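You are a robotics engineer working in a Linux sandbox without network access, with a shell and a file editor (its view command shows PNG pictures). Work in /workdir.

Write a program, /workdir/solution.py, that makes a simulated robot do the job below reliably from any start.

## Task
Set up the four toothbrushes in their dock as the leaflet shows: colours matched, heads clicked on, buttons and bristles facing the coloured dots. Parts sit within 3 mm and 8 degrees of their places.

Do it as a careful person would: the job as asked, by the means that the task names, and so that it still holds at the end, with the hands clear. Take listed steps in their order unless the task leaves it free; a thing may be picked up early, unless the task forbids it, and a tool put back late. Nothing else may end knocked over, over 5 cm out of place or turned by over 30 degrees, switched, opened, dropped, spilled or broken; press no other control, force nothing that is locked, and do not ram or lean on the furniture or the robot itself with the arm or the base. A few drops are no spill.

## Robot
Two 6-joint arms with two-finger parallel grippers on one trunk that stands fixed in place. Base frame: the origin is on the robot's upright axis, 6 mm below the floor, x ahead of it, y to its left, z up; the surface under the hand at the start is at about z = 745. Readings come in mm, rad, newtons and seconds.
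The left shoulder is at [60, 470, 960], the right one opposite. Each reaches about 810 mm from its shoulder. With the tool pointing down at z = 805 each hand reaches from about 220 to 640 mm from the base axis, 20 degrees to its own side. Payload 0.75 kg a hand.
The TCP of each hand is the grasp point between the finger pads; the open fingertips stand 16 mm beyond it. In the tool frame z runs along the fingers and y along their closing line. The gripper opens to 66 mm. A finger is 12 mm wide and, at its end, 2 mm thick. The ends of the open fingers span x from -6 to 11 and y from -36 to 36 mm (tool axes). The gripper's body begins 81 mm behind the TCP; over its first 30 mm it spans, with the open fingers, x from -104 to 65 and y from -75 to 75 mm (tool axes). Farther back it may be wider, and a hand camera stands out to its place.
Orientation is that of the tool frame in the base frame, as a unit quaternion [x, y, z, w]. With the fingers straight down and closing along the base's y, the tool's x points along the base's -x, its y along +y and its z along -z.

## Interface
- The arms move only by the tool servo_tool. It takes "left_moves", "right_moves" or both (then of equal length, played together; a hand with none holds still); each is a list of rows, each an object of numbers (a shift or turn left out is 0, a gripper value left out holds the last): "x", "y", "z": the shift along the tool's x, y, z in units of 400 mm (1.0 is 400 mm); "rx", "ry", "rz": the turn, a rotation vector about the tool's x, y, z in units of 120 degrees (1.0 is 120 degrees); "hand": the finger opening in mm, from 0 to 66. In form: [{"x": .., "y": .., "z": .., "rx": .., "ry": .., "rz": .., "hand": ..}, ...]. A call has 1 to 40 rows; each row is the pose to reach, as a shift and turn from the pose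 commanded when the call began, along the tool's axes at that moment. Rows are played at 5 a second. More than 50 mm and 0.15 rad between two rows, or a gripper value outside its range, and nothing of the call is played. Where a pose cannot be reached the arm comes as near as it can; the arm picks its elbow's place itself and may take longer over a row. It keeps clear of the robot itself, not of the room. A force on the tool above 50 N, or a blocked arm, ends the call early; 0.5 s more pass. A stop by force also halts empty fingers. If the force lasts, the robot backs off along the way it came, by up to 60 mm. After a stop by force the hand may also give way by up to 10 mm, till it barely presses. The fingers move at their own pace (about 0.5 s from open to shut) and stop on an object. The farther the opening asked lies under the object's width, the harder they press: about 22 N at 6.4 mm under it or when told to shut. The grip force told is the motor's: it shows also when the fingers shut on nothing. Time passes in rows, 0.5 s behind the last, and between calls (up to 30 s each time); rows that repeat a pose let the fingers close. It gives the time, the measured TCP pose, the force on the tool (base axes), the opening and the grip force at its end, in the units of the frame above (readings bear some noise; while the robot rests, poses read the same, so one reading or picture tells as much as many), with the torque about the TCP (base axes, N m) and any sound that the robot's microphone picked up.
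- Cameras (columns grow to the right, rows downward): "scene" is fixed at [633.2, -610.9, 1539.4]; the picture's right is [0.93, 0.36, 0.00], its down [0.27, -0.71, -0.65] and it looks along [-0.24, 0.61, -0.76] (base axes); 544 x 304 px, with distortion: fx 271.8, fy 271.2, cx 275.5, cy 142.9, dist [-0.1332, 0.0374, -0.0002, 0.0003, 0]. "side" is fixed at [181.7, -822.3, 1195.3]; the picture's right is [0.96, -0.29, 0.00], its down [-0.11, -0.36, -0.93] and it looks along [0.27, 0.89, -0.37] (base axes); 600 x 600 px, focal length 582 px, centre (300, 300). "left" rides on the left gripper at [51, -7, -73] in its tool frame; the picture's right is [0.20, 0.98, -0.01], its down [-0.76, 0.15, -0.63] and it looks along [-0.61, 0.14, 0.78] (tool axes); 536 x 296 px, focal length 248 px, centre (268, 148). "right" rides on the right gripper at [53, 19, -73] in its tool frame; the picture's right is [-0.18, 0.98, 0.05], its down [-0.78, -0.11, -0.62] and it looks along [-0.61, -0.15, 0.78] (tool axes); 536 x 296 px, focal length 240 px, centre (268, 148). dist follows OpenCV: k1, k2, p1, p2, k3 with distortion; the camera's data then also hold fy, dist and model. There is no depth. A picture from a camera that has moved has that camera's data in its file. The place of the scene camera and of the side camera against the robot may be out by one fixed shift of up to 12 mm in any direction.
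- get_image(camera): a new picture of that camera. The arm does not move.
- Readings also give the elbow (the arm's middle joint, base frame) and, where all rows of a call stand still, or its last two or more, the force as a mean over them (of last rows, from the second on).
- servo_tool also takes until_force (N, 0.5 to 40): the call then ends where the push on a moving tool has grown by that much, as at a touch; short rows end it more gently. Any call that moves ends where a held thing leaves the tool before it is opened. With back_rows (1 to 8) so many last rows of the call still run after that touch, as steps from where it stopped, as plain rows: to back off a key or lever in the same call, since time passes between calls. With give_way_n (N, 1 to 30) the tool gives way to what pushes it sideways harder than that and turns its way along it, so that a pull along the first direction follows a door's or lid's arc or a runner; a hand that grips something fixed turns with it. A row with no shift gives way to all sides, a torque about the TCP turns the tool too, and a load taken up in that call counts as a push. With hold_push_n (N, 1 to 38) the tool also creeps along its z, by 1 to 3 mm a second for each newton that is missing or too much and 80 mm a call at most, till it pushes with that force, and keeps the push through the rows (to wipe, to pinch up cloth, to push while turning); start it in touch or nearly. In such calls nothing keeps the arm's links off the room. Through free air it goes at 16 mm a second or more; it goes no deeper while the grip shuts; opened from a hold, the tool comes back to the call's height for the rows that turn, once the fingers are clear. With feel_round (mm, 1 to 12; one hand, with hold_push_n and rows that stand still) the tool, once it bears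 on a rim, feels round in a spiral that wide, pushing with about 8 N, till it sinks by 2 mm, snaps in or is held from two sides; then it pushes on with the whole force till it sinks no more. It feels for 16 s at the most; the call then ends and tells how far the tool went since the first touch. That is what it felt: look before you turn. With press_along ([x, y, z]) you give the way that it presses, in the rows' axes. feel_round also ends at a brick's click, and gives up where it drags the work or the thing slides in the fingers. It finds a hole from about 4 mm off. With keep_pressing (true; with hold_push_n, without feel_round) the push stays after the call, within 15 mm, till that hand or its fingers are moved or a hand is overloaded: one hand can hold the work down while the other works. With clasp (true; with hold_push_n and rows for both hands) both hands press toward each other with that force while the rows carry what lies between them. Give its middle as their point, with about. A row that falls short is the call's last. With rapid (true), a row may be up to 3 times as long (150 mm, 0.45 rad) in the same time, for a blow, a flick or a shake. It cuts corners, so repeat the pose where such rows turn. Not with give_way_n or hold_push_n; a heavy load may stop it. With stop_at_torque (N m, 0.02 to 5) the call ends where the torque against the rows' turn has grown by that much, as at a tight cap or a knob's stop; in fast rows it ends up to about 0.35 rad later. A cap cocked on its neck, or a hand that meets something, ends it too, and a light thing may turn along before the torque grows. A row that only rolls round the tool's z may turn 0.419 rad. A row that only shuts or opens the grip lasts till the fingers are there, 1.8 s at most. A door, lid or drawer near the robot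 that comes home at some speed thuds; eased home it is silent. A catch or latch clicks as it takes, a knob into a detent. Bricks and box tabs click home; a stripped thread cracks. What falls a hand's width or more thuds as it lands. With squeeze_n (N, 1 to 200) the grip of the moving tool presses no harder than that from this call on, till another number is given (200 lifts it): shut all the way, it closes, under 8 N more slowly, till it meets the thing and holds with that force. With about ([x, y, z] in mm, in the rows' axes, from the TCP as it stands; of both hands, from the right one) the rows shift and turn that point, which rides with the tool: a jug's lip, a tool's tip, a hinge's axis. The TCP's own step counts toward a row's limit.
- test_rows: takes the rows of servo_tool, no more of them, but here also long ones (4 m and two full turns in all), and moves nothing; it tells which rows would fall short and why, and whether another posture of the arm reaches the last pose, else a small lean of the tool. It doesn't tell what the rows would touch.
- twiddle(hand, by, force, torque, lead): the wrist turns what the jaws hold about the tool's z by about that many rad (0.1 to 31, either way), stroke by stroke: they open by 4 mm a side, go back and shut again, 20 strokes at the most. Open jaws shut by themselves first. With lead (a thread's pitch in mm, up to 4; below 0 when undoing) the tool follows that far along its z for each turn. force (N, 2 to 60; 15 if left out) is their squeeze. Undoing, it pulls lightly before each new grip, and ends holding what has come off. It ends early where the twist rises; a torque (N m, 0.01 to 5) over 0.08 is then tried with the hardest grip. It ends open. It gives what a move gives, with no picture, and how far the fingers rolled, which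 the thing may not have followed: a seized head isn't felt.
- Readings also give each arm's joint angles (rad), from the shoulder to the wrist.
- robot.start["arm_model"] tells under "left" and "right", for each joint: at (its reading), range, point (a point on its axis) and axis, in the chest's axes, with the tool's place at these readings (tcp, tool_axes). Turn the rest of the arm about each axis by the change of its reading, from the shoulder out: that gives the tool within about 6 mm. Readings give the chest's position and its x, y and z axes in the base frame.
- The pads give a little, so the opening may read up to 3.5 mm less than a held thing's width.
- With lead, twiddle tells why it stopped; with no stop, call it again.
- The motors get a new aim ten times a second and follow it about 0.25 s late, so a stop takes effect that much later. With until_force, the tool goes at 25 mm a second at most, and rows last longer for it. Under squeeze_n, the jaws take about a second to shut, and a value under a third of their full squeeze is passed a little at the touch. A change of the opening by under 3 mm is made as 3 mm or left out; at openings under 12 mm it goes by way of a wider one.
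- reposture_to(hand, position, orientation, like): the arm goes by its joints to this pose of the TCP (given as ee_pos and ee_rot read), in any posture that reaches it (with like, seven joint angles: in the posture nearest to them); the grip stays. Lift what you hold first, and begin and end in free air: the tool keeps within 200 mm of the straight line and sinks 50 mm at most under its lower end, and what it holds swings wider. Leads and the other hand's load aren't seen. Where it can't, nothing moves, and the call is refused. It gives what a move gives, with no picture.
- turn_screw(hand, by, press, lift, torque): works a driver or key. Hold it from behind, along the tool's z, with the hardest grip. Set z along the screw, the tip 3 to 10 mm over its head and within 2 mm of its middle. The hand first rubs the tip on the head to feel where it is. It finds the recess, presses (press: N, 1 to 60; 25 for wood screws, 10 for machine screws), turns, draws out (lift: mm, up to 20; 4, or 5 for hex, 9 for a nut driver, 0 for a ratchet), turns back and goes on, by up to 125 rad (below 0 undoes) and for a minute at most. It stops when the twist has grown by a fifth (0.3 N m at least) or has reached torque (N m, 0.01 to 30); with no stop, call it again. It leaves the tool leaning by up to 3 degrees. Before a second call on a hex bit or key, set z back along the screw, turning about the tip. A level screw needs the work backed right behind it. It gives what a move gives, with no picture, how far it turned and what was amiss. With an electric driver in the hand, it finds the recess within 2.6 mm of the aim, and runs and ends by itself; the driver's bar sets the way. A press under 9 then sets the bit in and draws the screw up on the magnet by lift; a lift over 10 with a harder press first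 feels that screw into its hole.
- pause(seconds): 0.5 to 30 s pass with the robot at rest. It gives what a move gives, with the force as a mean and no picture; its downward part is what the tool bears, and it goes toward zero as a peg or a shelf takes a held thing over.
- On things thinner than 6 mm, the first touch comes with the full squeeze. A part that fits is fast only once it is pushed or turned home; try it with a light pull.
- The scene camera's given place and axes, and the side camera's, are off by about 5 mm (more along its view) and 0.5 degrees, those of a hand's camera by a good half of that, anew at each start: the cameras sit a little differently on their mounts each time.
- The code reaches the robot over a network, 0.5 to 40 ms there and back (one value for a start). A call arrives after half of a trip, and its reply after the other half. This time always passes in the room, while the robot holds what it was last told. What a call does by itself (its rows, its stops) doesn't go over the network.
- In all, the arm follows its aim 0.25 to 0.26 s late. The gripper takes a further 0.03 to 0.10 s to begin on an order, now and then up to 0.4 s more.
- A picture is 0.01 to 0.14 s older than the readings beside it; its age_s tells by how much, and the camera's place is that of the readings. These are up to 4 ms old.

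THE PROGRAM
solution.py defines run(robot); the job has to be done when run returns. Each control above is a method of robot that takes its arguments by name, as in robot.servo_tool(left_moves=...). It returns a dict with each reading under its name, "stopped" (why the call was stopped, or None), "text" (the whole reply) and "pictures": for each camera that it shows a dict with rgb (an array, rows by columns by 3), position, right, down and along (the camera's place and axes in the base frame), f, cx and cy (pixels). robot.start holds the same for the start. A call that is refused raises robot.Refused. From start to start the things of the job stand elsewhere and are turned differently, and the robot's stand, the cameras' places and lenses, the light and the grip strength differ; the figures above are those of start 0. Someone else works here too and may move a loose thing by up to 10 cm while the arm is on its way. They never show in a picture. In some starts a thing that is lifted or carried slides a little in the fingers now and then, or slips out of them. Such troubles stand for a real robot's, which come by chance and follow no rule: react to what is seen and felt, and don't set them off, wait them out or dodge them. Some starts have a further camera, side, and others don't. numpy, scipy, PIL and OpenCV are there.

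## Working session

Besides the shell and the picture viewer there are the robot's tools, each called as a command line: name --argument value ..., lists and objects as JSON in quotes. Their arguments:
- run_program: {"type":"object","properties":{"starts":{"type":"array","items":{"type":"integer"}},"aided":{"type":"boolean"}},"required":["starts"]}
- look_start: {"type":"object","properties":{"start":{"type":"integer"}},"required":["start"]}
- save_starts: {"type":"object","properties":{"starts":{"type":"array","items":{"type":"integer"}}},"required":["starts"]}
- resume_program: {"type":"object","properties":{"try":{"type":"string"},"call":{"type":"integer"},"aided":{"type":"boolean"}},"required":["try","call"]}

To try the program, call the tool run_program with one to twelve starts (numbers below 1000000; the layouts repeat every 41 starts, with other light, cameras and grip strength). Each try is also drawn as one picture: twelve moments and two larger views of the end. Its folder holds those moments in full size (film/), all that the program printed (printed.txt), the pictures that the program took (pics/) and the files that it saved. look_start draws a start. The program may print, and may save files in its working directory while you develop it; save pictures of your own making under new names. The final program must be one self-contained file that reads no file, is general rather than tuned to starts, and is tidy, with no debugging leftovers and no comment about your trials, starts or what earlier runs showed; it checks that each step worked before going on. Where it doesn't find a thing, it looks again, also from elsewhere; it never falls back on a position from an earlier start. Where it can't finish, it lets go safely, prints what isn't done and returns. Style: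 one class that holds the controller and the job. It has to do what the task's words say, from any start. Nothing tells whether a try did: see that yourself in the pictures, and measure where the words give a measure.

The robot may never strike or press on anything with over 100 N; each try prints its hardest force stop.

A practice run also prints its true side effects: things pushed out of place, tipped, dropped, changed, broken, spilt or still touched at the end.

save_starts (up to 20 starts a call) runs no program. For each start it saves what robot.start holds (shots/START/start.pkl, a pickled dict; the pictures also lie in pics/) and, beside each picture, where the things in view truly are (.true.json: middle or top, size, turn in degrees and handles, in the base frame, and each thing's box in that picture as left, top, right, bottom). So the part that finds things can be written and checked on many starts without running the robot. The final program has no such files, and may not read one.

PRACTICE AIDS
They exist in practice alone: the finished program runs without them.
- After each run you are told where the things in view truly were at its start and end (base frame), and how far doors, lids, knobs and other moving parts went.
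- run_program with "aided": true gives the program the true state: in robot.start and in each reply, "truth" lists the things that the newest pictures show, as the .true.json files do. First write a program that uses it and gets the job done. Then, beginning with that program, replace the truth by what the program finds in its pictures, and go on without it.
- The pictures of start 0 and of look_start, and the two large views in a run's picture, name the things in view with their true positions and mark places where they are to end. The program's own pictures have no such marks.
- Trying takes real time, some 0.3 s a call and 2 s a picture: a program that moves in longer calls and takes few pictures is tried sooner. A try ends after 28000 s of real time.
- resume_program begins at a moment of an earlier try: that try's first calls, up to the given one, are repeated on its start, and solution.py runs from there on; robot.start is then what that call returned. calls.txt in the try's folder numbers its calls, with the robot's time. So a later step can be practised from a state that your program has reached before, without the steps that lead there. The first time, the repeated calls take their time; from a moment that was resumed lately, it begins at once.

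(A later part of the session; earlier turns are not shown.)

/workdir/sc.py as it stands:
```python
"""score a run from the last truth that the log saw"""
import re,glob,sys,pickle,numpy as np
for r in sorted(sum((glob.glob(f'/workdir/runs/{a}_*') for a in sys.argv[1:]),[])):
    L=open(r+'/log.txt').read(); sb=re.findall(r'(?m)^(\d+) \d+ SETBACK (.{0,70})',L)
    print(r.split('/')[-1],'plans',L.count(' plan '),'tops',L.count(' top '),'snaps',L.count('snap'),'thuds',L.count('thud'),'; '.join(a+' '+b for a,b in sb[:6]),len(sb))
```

run_program --starts '[2566,4104,2890,7399,2982,2342,4377,2776,5873,4270,4093,8121]' --aided true

```text
start 2566: the program ran to its end; ended at 1379 s after 646 calls; force stops 0; side effects: none; picture: runs/026_start2566/film.png
truly, at the start (base frame, mm): toothbrush dock middle [410.0, 52.0, 763.0], turned -6.0 degrees; pink toothbrush handle middle [318.0, 172.0, 822.0], turned -102.0 degrees; pink marker ring middle [342.0, -172.0, 753.0], turned 68.0 degrees; blue toothbrush handle middle [549.0, 224.0, 822.0], turned -95.0 degrees; blue marker ring middle [307.0, -254.0, 753.0], turned -40.0 degrees; green toothbrush handle middle [319.0, 295.0, 822.0], turned -79.0 degrees; green marker ring middle [469.0, -32.0, 753.0], turned 146.0 degrees; purple toothbrush handle middle [477.0, 221.0, 822.0], turned -106.0 degrees; purple marker ring middle [309.0, -294.0, 753.0], turned 91.0 degrees; brush head middle [489.0, -121.0, 792.0], turned -64.0 degrees; brush head middle [499.0, -146.0, 792.0], turned -76.0 degrees; brush head middle [542.0, -193.0, 792.0], turned -47.0 degrees; brush head middle [540.0, -250.0, 792.0], turned -63.0 degrees; brush head holder middle [532.0, -183.0, 761.0], turned -64.0 degrees
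truly, at the end (base frame, mm): toothbrush dock middle [410.0, 52.0, 763.0], turned -6.0 degrees; pink toothbrush handle middle [318.0, 69.0, 832.0], turned -5.0 degrees; pink marker ring middle [318.0, 69.0, 881.0], turned 1.0 degrees; blue toothbrush handle middle [380.0, 62.0, 832.0], turned -4.0 degrees; blue marker ring middle [380.0, 62.0, 881.0], turned -102.0 degrees; green toothbrush handle middle [442.0, 56.0, 832.0], turned -4.0 degrees; green marker ring middle [442.0, 56.0, 881.0], turned 158.0 degrees; purple toothbrush handle middle [504.0, 50.0, 832.0], turned -4.0 degrees; purple marker ring middle [503.0, 50.0, 881.0], turned 33.0 degrees; brush head middle [380.0, 60.0, 921.0], turned -4.0 degrees; brush head middle [318.0, 67.0, 921.0], turned -6.0 degrees; brush head middle [442.0, 54.0, 921.0], turned -5.0 degrees; brush head middle [503.0, 48.0, 921.0], turned -4.0 degrees
All four toothbrushes are set up.
calls 646 pics 152 cpu 131

start 4104: the program ran to its end; ended at 1661 s after 755 calls; force stops 0; side effects: none; picture: runs/026_start4104/film.png
truly, at the start (base frame, mm): toothbrush dock middle [481.0, -92.0, 757.0], turned 63.0 degrees; pink toothbrush handle middle [392.0, 244.0, 818.0], turned -88.0 degrees; pink marker ring middle [313.0, -137.0, 746.0], turned 61.0 degrees; blue toothbrush handle middle [512.0, 184.0, 818.0], turned -124.0 degrees; blue marker ring middle [366.0, -232.0, 746.0], turned 175.0 degrees; green toothbrush handle middle [486.0, 123.0, 818.0], turned -41.0 degrees; green marker ring middle [356.0, -22.0, 746.0], turned 14.0 degrees; purple toothbrush handle middle [471.0, 75.0, 818.0], turned -72.0 degrees; purple marker ring middle [338.0, -410.0, 746.0], turned 74.0 degrees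; brush head middle [460.0, -323.0, 787.0], turned -71.0 degrees; brush head middle [458.0, -354.0, 787.0], turned -97.0 degrees; brush head middle [469.0, -407.0, 787.0], turned -77.0 degrees; brush head middle [471.0, -482.0, 787.0], turned -96.0 degrees; brush head holder middle [479.0, -389.0, 754.0], turned -85.0 degrees; leaflet middle [697.0, -350.0, 878.0], turned -92.0 degrees
truly, at the end (base frame, mm): toothbrush dock middle [481.0, -92.0, 757.0], turned 63.0 degrees; pink toothbrush handle middle [430.0, -174.0, 828.0], turned 64.0 degrees; pink marker ring middle [430.0, -174.0, 880.0], turned 107.0 degrees; blue toothbrush handle middle [460.0, -117.0, 828.0], turned 62.0 degrees; blue marker ring middle [459.0, -117.0, 880.0], turned -102.0 degrees; green toothbrush handle middle [488.0, -58.0, 828.0], turned 61.0 degrees; green marker ring middle [488.0, -58.0, 880.0], turned 13.0 degrees; purple toothbrush handle middle [519.0, -2.0, 828.0], turned 62.0 degrees; purple marker ring middle [519.0, -1.0, 880.0], turned 44.0 degrees; brush head middle [490.0, -59.0, 921.0], turned 63.0 degrees; brush head middle [462.0, -118.0, 921.0], turned 63.0 degrees; brush head middle [432.0, -176.0, 921.0], turned 63.0 degrees; brush head middle [521.0, -3.0, 921.0], turned 62.0 degrees; brush head holder middle [480.0, -389.0, 754.0], turned -85.0 degrees
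All four toothbrushes are set up.
calls 755 pics 178 cpu 148

start 2890: the program ran to its end; ended at 1629 s after 767 calls; force stops 0; side effects: none; picture: runs/026_start2890/film.png
truly, at the start (base frame, mm): toothbrush dock middle [581.0, 24.0, 750.0], turned -177.0 degrees; pink toothbrush handle middle [567.0, 225.0, 816.0], turned -35.0 degrees; pink marker ring middle [337.0, -37.0, 738.0], turned -116.0 degrees; blue toothbrush handle middle [446.0, 360.0, 816.0], turned -137.0 degrees; blue marker ring middle [411.0, -301.0, 738.0], turned 115.0 degrees; green toothbrush handle middle [485.0, 173.0, 816.0], turned -86.0 degrees; green marker ring middle [494.0, -181.0, 738.0], turned 20.0 degrees; purple toothbrush handle middle [500.0, 296.0, 816.0], turned -148.0 degrees; purple marker ring middle [348.0, -405.0, 738.0], turned -162.0 degrees; brush head middle [609.0, -225.0, 782.0], turned -122.0 degrees; brush head middle [615.0, -291.0, 782.0], turned -125.0 degrees; brush head middle [590.0, -338.0, 782.0], turned -89.0 degrees; brush head middle [575.0, -386.0, 782.0], turned -123.0 degrees; brush head holder middle [592.0, -315.0, 746.0], turned -111.0 degrees
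truly, at the end (base frame, mm): toothbrush dock middle [581.0, 24.0, 750.0], turned -176.0 degrees; pink toothbrush handle middle [688.0, 22.0, 828.0], turned -177.0 degrees; pink marker ring middle [688.0, 22.0, 884.0], turned -66.0 degrees; blue toothbrush handle middle [617.0, 18.0, 828.0], turned -177.0 degrees; blue marker ring middle [616.0, 18.0, 884.0], turned 48.0 degrees; green toothbrush handle middle [547.0, 14.0, 828.0], turned -177.0 degrees; green marker ring middle [547.0, 14.0, 884.0], turned -30.0 degrees; purple toothbrush handle middle [476.0, 8.0, 828.0], turned -177.0 degrees; purple marker ring middle [476.0, 8.0, 884.0], turned 143.0 degrees; brush head middle [617.0, 20.0, 929.0], turned -178.0 degrees; brush head middle [476.0, 10.0, 929.0], turned -176.0 degrees; brush head middle [546.0, 16.0, 929.0], turned -177.0 degrees; brush head middle [688.0, 24.0, 929.0], turned -178.0 degrees
All four toothbrushes are set up.
calls 767 pics 171 cpu 134

start 7399: the program ran to its end; ended at 1587 s after 734 calls; force stops 0; side effects: none; picture: runs/026_start7399/film.png
truly, at the start (base frame, mm): toothbrush dock middle [553.0, 119.0, 748.0], turned 3.0 degrees; pink toothbrush handle middle [280.0, 179.0, 808.0], turned -43.0 degrees; pink marker ring middle [561.0, -176.0, 738.0], turned -106.0 degrees; blue toothbrush handle middle [431.0, 336.0, 808.0], turned -119.0 degrees; blue marker ring middle [473.0, -180.0, 738.0], turned 168.0 degrees; green toothbrush handle middle [434.0, 227.0, 808.0], turned -82.0 degrees; green marker ring middle [630.0, -176.0, 738.0], turned -68.0 degrees; purple toothbrush handle middle [549.0, 263.0, 808.0], turned -98.0 degrees; purple marker ring middle [398.0, -108.0, 738.0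], turned -4.0 degrees; brush head middle [403.0, -240.0, 777.0], turned -74.0 degrees; brush head middle [417.0, -280.0, 777.0], turned -33.0 degrees; brush head middle [464.0, -305.0, 777.0], turned -72.0 degrees; brush head middle [479.0, -356.0, 777.0], turned -71.0 degrees; brush head holder middle [443.0, -296.0, 745.0], turned -67.0 degrees
truly, at the end (base frame, mm): toothbrush dock middle [553.0, 119.0, 748.0], turned 3.0 degrees; pink toothbrush handle middle [459.0, 122.0, 818.0], turned 4.0 degrees; pink marker ring middle [458.0, 122.0, 869.0], turned -129.0 degrees; blue toothbrush handle middle [522.0, 126.0, 818.0], turned 3.0 degrees; blue marker ring middle [522.0, 126.0, 869.0], turned -39.0 degrees; green toothbrush handle middle [586.0, 128.0, 818.0], turned 4.0 degrees; green marker ring middle [586.0, 128.0, 869.0], turned -3.0 degrees; purple toothbrush handle middle [649.0, 130.0, 818.0], turned 3.0 degrees; purple marker ring middle [649.0, 131.0, 869.0], turned 24.0 degrees; brush head middle [522.0, 124.0, 909.0], turned 5.0 degrees; brush head middle [459.0, 120.0, 909.0], turned 4.0 degrees; brush head middle [649.0, 128.0, 909.0], turned 4.0 degrees; brush head middle [586.0, 126.0, 909.0], turned 4.0 degrees; brush head holder middle [443.0, -296.0, 745.0], turned -67.0 degrees
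All four toothbrushes are set up.
calls 734 pics 179 cpu 137

start 2982: the program ran to its end; ended at 1430 s after 689 calls; force stops 0; side effects: none; picture: runs/026_start2982/film.png
truly, at the start (base frame, mm): toothbrush dock middle [439.0, 55.0, 750.0], turned -118.0 degrees; pink toothbrush handle middle [507.0, 243.0, 812.0], turned -50.0 degrees; pink marker ring middle [394.0, -144.0, 739.0], turned -125.0 degrees; blue toothbrush handle middle [379.0, 250.0, 812.0], turned -93.0 degrees; blue marker ring middle [397.0, -221.0, 739.0], turned -140.0 degrees; green toothbrush handle middle [276.0, 257.0, 812.0], turned -38.0 degrees; green marker ring middle [458.0, -152.0, 739.0], turned 28.0 degrees; purple toothbrush handle middle [518.0, 428.0, 812.0], turned -109.0 degrees; purple marker ring middle [566.0, -133.0, 739.0], turned -152.0 degrees; brush head middle [444.0, -255.0, 780.0], turned -84.0 degrees; brush head middle [460.0, -298.0, 780.0], turned -85.0 degrees; brush head middle [496.0, -355.0, 780.0], turned -65.0 degrees; brush head middle [497.0, -404.0, 780.0], turned -90.0 degrees; brush head holder middle [483.0, -342.0, 747.0], turned -70.0 degrees; leaflet middle [747.0, -177.0, 862.0], turned -79.0 degrees
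truly, at the end (base frame, mm): toothbrush dock middle [438.0, 56.0, 750.0], turned -119.0 degrees; pink toothbrush handle middle [493.0, 139.0, 823.0], turned -119.0 degrees; pink marker ring middle [494.0, 138.0, 875.0], turned -109.0 degrees; blue toothbrush handle middle [461.0, 80.0, 823.0], turned -119.0 degrees; blue marker ring middle [462.0, 80.0, 875.0], turned -28.0 degrees; green toothbrush handle middle [429.0, 22.0, 823.0], turned -120.0 degrees; green marker ring middle [429.0, 22.0, 875.0], turned -53.0 degrees; purple toothbrush handle middle [397.0, -35.0, 823.0], turned -117.0 degrees; purple marker ring middle [397.0, -34.0, 875.0], turned -69.0 degrees; brush head middle [491.0, 140.0, 917.0], turned -118.0 degrees; brush head middle [395.0, -34.0, 917.0], turned -119.0 degrees; brush head middle [459.0, 81.0, 917.0], turned -118.0 degrees; brush head middle [427.0, 23.0, 917.0], turned -120.0 degrees; brush head holder middle [483.0, -342.0, 747.0], turned -70.0 degrees
All four toothbrushes are set up.
calls 689 pics 162 cpu 146

start 2342: the program ran to its end; ended at 1529 s after 710 calls; force stops 0; side effects: none; picture: runs/026_start2342/film.png
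truly, at the start (base frame, mm): toothbrush dock middle [573.0, 43.0, 748.0], turned 176.0 degrees; pink toothbrush handle middle [349.0, 327.0, 805.0], turned -44.0 degrees; pink marker ring middle [295.0, -170.0, 738.0], turned 164.0 degrees; blue toothbrush handle middle [439.0, 179.0, 805.0], turned -139.0 degrees; blue marker ring middle [478.0, -146.0, 738.0], turned -179.0 degrees; green toothbrush handle middle [354.0, 163.0, 805.0], turned -87.0 degrees; green marker ring middle [318.0, -348.0, 738.0], turned 173.0 degrees; purple toothbrush handle middle [278.0, 179.0, 805.0], turned -68.0 degrees; purple marker ring middle [320.0, -43.0, 738.0], turned -162.0 degrees; brush head middle [405.0, -224.0, 777.0], turned -84.0 degrees; brush head middle [434.0, -266.0, 777.0], turned -56.0 degrees; brush head middle [430.0, -337.0, 777.0], turned -72.0 degrees; brush head middle [472.0, -362.0, 777.0], turned -45.0 degrees; brush head holder middle [436.0, -313.0, 747.0], turned -67.0 degrees
truly, at the end (base frame, mm): toothbrush dock middle [573.0, 43.0, 748.0], turned 176.0 degrees; pink toothbrush handle middle [663.0, 29.0, 815.0], turned 178.0 degrees; pink marker ring middle [664.0, 30.0, 863.0], turned -136.0 degrees; blue toothbrush handle middle [602.0, 34.0, 815.0], turned 175.0 degrees; blue marker ring middle [602.0, 33.0, 863.0], turned -109.0 degrees; green toothbrush handle middle [541.0, 39.0, 815.0], turned 179.0 degrees; green marker ring middle [541.0, 38.0, 863.0], turned -56.0 degrees; purple toothbrush handle middle [481.0, 42.0, 815.0], turned 176.0 degrees; purple marker ring middle [481.0, 42.0, 863.0], turned -94.0 degrees; brush head middle [481.0, 44.0, 902.0], turned 176.0 degrees; brush head middle [541.0, 41.0, 902.0], turned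 176.0 degrees; brush head middle [664.0, 31.0, 902.0], turned 177.0 degrees; brush head middle [602.0, 35.0, 902.0], turned 174.0 degrees; brush head holder middle [436.0, -313.0, 747.0], turned -67.0 degrees
All four toothbrushes are set up.
calls 710 pics 164 cpu 128

start 4377: the program ran to its end; ended at 1697 s after 812 calls; force stops 0; side effects: none; picture: runs/026_start4377/film.png
truly, at the start (base frame, mm): toothbrush dock middle [616.0, 90.0, 759.0], turned -6.0 degrees; pink toothbrush handle middle [311.0, 208.0, 825.0], turned -61.0 degrees; pink marker ring middle [256.0, -293.0, 748.0], turned -43.0 degrees; blue toothbrush handle middle [585.0, 242.0, 825.0], turned -157.0 degrees; blue marker ring middle [601.0, -97.0, 748.0], turned -11.0 degrees; green toothbrush handle middle [393.0, 362.0, 825.0], turned -30.0 degrees; green marker ring middle [457.0, 30.0, 748.0], turned -34.0 degrees; purple toothbrush handle middle [496.0, 387.0, 825.0], turned -85.0 degrees; purple marker ring middle [366.0, 53.0, 748.0], turned 53.0 degrees; brush head middle [354.0, -64.0, 791.0], turned -100.0 degrees; brush head middle [359.0, -109.0, 791.0], turned -111.0 degrees; brush head middle [365.0, -138.0, 791.0], turned -82.0 degrees; brush head middle [373.0, -180.0, 791.0], turned -94.0 degrees; brush head holder middle [357.0, -125.0, 756.0], turned -90.0 degrees
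truly, at the end (base frame, mm): toothbrush dock middle [616.0, 90.0, 759.0], turned -6.0 degrees; pink toothbrush handle middle [514.0, 108.0, 837.0], turned -6.0 degrees; pink marker ring middle [514.0, 107.0, 892.0], turned -129.0 degrees; blue toothbrush handle middle [583.0, 102.0, 837.0], turned -4.0 degrees; blue marker ring middle [584.0, 101.0, 892.0], turned -40.0 degrees; green toothbrush handle middle [653.0, 95.0, 837.0], turned -2.0 degrees; green marker ring middle [652.0, 95.0, 892.0], turned -37.0 degrees; purple toothbrush handle middle [722.0, 88.0, 837.0], turned -4.0 degrees; purple marker ring middle [722.0, 89.0, 892.0], turned -89.0 degrees; brush head middle [722.0, 86.0, 936.0], turned -6.0 degrees; brush head middle [653.0, 93.0, 936.0], turned -6.0 degrees; brush head middle [583.0, 99.0, 936.0], turned -5.0 degrees; brush head middle [513.0, 105.0, 936.0], turned -4.0 degrees
All four toothbrushes are set up.
calls 812 pics 185 cpu 139

start 2776: the program ran to its end; ended at 1919 s after 874 calls; force stops 0; side effects: none; picture: runs/026_start2776/film.png
truly, at the start (base frame, mm): toothbrush dock middle [599.0, 110.0, 756.0], turned 58.0 degrees; pink toothbrush handle middle [436.0, 266.0, 821.0], turned -95.0 degrees; pink marker ring middle [323.0, 149.0, 745.0], turned 122.0 degrees; blue toothbrush handle middle [623.0, 505.0, 821.0], turned -124.0 degrees; blue marker ring middle [663.0, -141.0, 745.0], turned -142.0 degrees; green toothbrush handle middle [357.0, 353.0, 821.0], turned -60.0 degrees; green marker ring middle [364.0, -6.0, 745.0], turned -31.0 degrees; purple toothbrush handle middle [527.0, 327.0, 821.0], turned -77.0 degrees; purple marker ring middle [473.0, -73.0, 745.0], turned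 -96.0 degrees; brush head middle [572.0, -98.0, 787.0], turned -84.0 degrees; brush head middle [576.0, -137.0, 787.0], turned -89.0 degrees; brush head middle [590.0, -193.0, 787.0], turned -87.0 degrees; brush head middle [602.0, -267.0, 787.0], turned -94.0 degrees
truly, at the end (base frame, mm): toothbrush dock middle [599.0, 110.0, 756.0], turned 58.0 degrees; pink toothbrush handle middle [536.0, 28.0, 833.0], turned 59.0 degrees; pink marker ring middle [537.0, 28.0, 888.0], turned 33.0 degrees; blue toothbrush handle middle [574.0, 85.0, 833.0], turned 62.0 degrees; blue marker ring middle [573.0, 85.0, 888.0], turned -37.0 degrees; green toothbrush handle middle [611.0, 144.0, 833.0], turned 60.0 degrees; green marker ring middle [612.0, 144.0, 888.0], turned -45.0 degrees; purple toothbrush handle middle [647.0, 202.0, 833.0], turned 57.0 degrees; purple marker ring middle [647.0, 203.0, 888.0], turned -102.0 degrees; brush head middle [613.0, 143.0, 932.0], turned 58.0 degrees; brush head middle [538.0, 26.0, 932.0], turned 58.0 degrees; brush head middle [649.0, 201.0, 932.0], turned 58.0 degrees; brush head middle [575.0, 84.0, 932.0], turned 58.0 degrees
All four toothbrushes are set up.
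calls 874 pics 214 cpu 139

start 5873: the program ran to its end; ended at 1422 s after 671 calls; force stops 0; side effects: none; picture: runs/026_start5873/film.png
truly, at the start (base frame, mm): toothbrush dock middle [371.0, 70.0, 756.0], turned -128.0 degrees; pink toothbrush handle middle [430.0, 363.0, 814.0], turned -60.0 degrees; pink marker ring middle [299.0, -410.0, 746.0], turned 72.0 degrees; blue toothbrush handle middle [568.0, 238.0, 814.0], turned -130.0 degrees; blue marker ring middle [325.0, -207.0, 746.0], turned -25.0 degrees; green toothbrush handle middle [341.0, 293.0, 814.0], turned -32.0 degrees; green marker ring middle [365.0, -96.0, 746.0], turned -42.0 degrees; purple toothbrush handle middle [570.0, 426.0, 814.0], turned -103.0 degrees; purple marker ring middle [436.0, -136.0, 746.0], turned 95.0 degrees; brush head middle [412.0, -168.0, 784.0], turned -126.0 degrees; brush head middle [384.0, -225.0, 784.0], turned -98.0 degrees; brush head middle [410.0, -271.0, 784.0], turned -90.0 degrees; brush head middle [384.0, -319.0, 784.0], turned -84.0 degrees; brush head holder middle [401.0, -253.0, 753.0], turned -88.0 degrees; leaflet middle [682.0, -195.0, 879.0], turned -93.0 degrees
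truly, at the end (base frame, mm): toothbrush dock middle [371.0, 70.0, 756.0], turned -128.0 degrees; pink toothbrush handle middle [434.0, 139.0, 824.0], turned -126.0 degrees; pink marker ring middle [434.0, 139.0, 873.0], turned 4.0 degrees; blue toothbrush handle middle [397.0, 90.0, 824.0], turned -128.0 degrees; blue marker ring middle [397.0, 89.0, 873.0], turned 97.0 degrees; green toothbrush handle middle [359.0, 41.0, 824.0], turned -130.0 degrees; green marker ring middle [359.0, 41.0, 873.0], turned 95.0 degrees; purple toothbrush handle middle [321.0, -8.0, 824.0], turned -128.0 degrees; purple marker ring middle [321.0, -8.0, 873.0], turned 115.0 degrees; brush head middle [395.0, 91.0, 912.0], turned -127.0 degrees; brush head middle [357.0, 42.0, 912.0], turned -127.0 degrees; brush head middle [320.0, -7.0, 912.0], turned -127.0 degrees; brush head middle [433.0, 140.0, 912.0], turned -127.0 degrees; brush head holder middle [401.0, -253.0, 753.0], turned -88.0 degrees
All four toothbrushes are set up.
calls 671 pics 154 cpu 146

start 4270: the program ran to its end; ended at 1755 s after 775 calls; force stops 0; side effects: none; picture: runs/026_start4270/film.png
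truly, at the start (base frame, mm): toothbrush dock middle [447.0, 56.0, 756.0], turned 168.0 degrees; pink toothbrush handle middle [301.0, 336.0, 818.0], turned -50.0 degrees; pink marker ring middle [496.0, -310.0, 745.0], turned 165.0 degrees; blue toothbrush handle middle [537.0, 286.0, 818.0], turned -68.0 degrees; blue marker ring middle [321.0, -137.0, 745.0], turned -64.0 degrees; green toothbrush handle middle [321.0, 202.0, 818.0], turned -87.0 degrees; green marker ring middle [255.0, -43.0, 745.0], turned -156.0 degrees; purple toothbrush handle middle [556.0, 356.0, 818.0], turned -129.0 degrees; purple marker ring middle [308.0, -343.0, 745.0], turned -22.0 degrees; brush head middle [397.0, -75.0, 787.0], turned -58.0 degrees; brush head middle [415.0, -107.0, 787.0], turned -67.0 degrees; brush head middle [421.0, -177.0, 787.0], turned -63.0 degrees; brush head middle [440.0, -228.0, 787.0], turned -76.0 degrees; brush head holder middle [431.0, -142.0, 753.0], turned -75.0 degrees; leaflet middle [741.0, -122.0, 869.0], turned -96.0 degrees
truly, at the end (base frame, mm): toothbrush dock middle [447.0, 56.0, 756.0], turned 168.0 degrees; pink toothbrush handle middle [542.0, 28.0, 829.0], turned 171.0 degrees; pink marker ring middle [542.0, 28.0, 881.0], turned 93.0 degrees; blue toothbrush handle middle [478.0, 41.0, 829.0], turned 168.0 degrees; blue marker ring middle [478.0, 41.0, 881.0], turned 35.0 degrees; green toothbrush handle middle [414.0, 55.0, 829.0], turned 167.0 degrees; green marker ring middle [413.0, 55.0, 881.0], turned -25.0 degrees; purple toothbrush handle middle [348.0, 69.0, 829.0], turned 166.0 degrees; purple marker ring middle [349.0, 69.0, 881.0], turned -68.0 degrees; brush head middle [349.0, 71.0, 923.0], turned 169.0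 degrees; brush head middle [414.0, 57.0, 923.0], turned 168.0 degrees; brush head middle [478.0, 43.0, 923.0], turned 167.0 degrees; brush head middle [543.0, 30.0, 923.0], turned 167.0 degrees
All four toothbrushes are set up.
calls 775 pics 199 cpu 158

start 4093: the program ran to its end; ended at 1461 s after 717 calls; force stops 0; side effects: none; picture: runs/026_start4093/film.png
truly, at the start (base frame, mm): toothbrush dock middle [490.0, -95.0, 764.0], turned 2.0 degrees; pink toothbrush handle middle [314.0, 243.0, 826.0], turned -63.0 degrees; pink marker ring middle [550.0, -268.0, 753.0], turned 149.0 degrees; blue toothbrush handle middle [658.0, 207.0, 826.0], turned -139.0 degrees; blue marker ring middle [587.0, -187.0, 753.0], turned 127.0 degrees; green toothbrush handle middle [682.0, 164.0, 826.0], turned -100.0 degrees; green marker ring middle [259.0, -300.0, 753.0], turned 176.0 degrees; purple toothbrush handle middle [419.0, 170.0, 826.0], turned -117.0 degrees; purple marker ring middle [395.0, -245.0, 753.0], turned -103.0 degrees; brush head middle [465.0, -291.0, 794.0], turned -102.0 degrees; brush head middle [462.0, -356.0, 794.0], turned -103.0 degrees; brush head middle [444.0, -417.0, 794.0], turned -105.0 degrees; brush head middle [436.0, -445.0, 794.0], turned -88.0 degrees; brush head holder middle [464.0, -373.0, 761.0], turned -100.0 degrees; leaflet middle [778.0, -320.0, 872.0], turned -85.0 degrees
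truly, at the end (base frame, mm): toothbrush dock middle [490.0, -95.0, 764.0], turned 2.0 degrees; pink toothbrush handle middle [391.0, -92.0, 837.0], turned 4.0 degrees; pink marker ring middle [391.0, -93.0, 889.0], turned 32.0 degrees; blue toothbrush handle middle [456.0, -89.0, 837.0], turned 3.0 degrees; blue marker ring middle [456.0, -88.0, 889.0], turned 99.0 degrees; green toothbrush handle middle [523.0, -85.0, 837.0], turned 1.0 degrees; green marker ring middle [523.0, -85.0, 889.0], turned 71.0 degrees; purple toothbrush handle middle [589.0, -83.0, 837.0], turned 2.0 degrees; purple marker ring middle [588.0, -83.0, 889.0], turned -48.0 degrees; brush head middle [589.0, -85.0, 931.0], turned 3.0 degrees; brush head middle [523.0, -87.0, 931.0], turned 2.0 degrees; brush head middle [456.0, -91.0, 931.0], turned 3.0 degrees; brush head middle [391.0, -94.0, 931.0], turned 3.0 degrees; brush head holder middle [464.0, -373.0, 761.0], turned -100.0 degrees
All four toothbrushes are set up.
calls 717 pics 164 cpu 122

start 8121: the program ran to its end; ended at 1515 s after 706 calls; force stops 0; side effects: none; picture: runs/026_start8121/film.png
truly, at the start (base frame, mm): toothbrush dock middle [468.0, 106.0, 751.0], turned 8.0 degrees; pink toothbrush handle middle [288.0, 405.0, 814.0], turned -62.0 degrees; pink marker ring middle [280.0, -242.0, 740.0], turned 71.0 degrees; blue toothbrush handle middle [398.0, 503.0, 814.0], turned -125.0 degrees; blue marker ring middle [535.0, -254.0, 740.0], turned -162.0 degrees; green toothbrush handle middle [369.0, 277.0, 814.0], turned -50.0 degrees; green marker ring middle [320.0, -230.0, 740.0], turned -112.0 degrees; purple toothbrush handle middle [509.0, 287.0, 814.0], turned -72.0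 degrees; purple marker ring middle [315.0, -80.0, 740.0], turned 4.0 degrees; brush head middle [444.0, -11.0, 782.0], turned -84.0 degrees; brush head middle [447.0, -92.0, 782.0], turned -69.0 degrees; brush head middle [449.0, -123.0, 782.0], turned -80.0 degrees; brush head middle [454.0, -184.0, 782.0], turned -78.0 degrees; brush head holder middle [455.0, -105.0, 748.0], turned -80.0 degrees
truly, at the end (base frame, mm): toothbrush dock middle [467.0, 107.0, 751.0], turned 8.0 degrees; pink toothbrush handle middle [366.0, 101.0, 826.0], turned 8.0 degrees; pink marker ring middle [366.0, 101.0, 879.0], turned -29.0 degrees; blue toothbrush handle middle [433.0, 110.0, 826.0], turned 11.0 degrees; blue marker ring middle [433.0, 111.0, 879.0], turned -172.0 degrees; green toothbrush handle middle [500.0, 120.0, 826.0], turned 9.0 degrees; green marker ring middle [501.0, 120.0, 879.0], turned -179.0 degrees; purple toothbrush handle middle [567.0, 128.0, 826.0], turned 5.0 degrees; purple marker ring middle [566.0, 129.0, 879.0], turned 38.0 degrees; brush head middle [501.0, 118.0, 922.0], turned 8.0 degrees; brush head middle [433.0, 108.0, 922.0], turned 9.0 degrees; brush head middle [366.0, 99.0, 922.0], turned 9.0 degrees; brush head middle [567.0, 126.0, 922.0], turned 8.0 degrees
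All four toothbrushes are set up.
calls 706 pics 163 cpu 140
```

```bash
cd /workdir && ls && cat build.sh dev.sh && wc -l src/* main.py tail.py && python3 sc.py 026
```

```text
a1.py
a10.py
a11.py
a12.py
a13.py
a2.py
a3.py
a4.py
a5.py
a6.py
a7.py
a8.py
a9.py
b1.py
b2.py
b3.py
b4.py
build.sh
c1.py
c2.py
c3.py
c4.py
c5.py
c6.py
cal_dev.py
d1.py
d2.py
d3.py
d4.py
d5.py
d6.py
d7.py
d8.py
d9.py
dev.sh
dev2.py
dev3.py
dry.py
e1.py
e10.py
e2.py
e3.py
e4.py
e5.py
e6.py
e7.py
e8.py
e9.py
ed.py
ev.sh
f1.py
f2.py
f3.py
f4.py
f5.py
f6.py
f7.py
f8.py
f9.py
g1.py
g10.py
g2.py
g3.py
g4.py
g5.py
g6.py
g7.py
g8.py
g9.py
h1.py
h2.py
h3.py
h4.py
h5.py
h6.py
h7.py
h8.py
h9.py
kin.py
lg.py
lt.sh
main.py
off.py
pics
runs
sc.py
shots
solution.py
src
start0
tail.py
tmp
util.py
x1.py
x2.py
cd /workdir; cat src/p1.py src/p1b.py src/p1c.py src/p2.py src/p2b.py src/p[3-9]*.py > main.$$ && mv main.$$ main.py
cd /workdir; sh build.sh; grep -v "# FINAL" main.py | cat - tail.py $1 > solution.py
   361 src/p1.py
    43 src/p1b.py
    80 src/p1c.py
   324 src/p2.py
   191 src/p2b.py
   211 src/p3.py
   318 src/p4.py
   389 src/p5.py
  1917 main.py
    57 tail.py
  3891 total
026_start2342 plans 18 tops 0 snaps 4 thuds 0 318 the green ring can't be seen in the fingers 1
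026_start2566 plans 17 tops 0 snaps 4 thuds 0 546 the head is turned, and needs another grasp 1
026_start2776 plans 22 tops 0 snaps 4 thuds 0 440 the blue ring isn't where it was 1
026_start2890 plans 19 tops 0 snaps 4 thuds 0  0
026_start2982 plans 19 tops 0 snaps 4 thuds 0  0
026_start4093 plans 19 tops 0 snaps 4 thuds 0  0
026_start4104 plans 20 tops 0 snaps 4 thuds 0  0
026_start4270 plans 18 tops 0 snaps 4 thuds 0 391 the purple ring isn't where it was 1
026_start4377 plans 20 tops 0 snaps 4 thuds 0 277 something is in the way of the left hand; 293 the left arm can't reach that far; 295 the left arm can't reach that far 3
026_start5873 plans 18 tops 0 snaps 4 thuds 0 466 the head is turned, and needs another grasp 1
026_start7399 plans 21 tops 0 snaps 4 thuds 0  0
026_start8121 plans 18 tops 0 snaps 4 thuds 0  0
```

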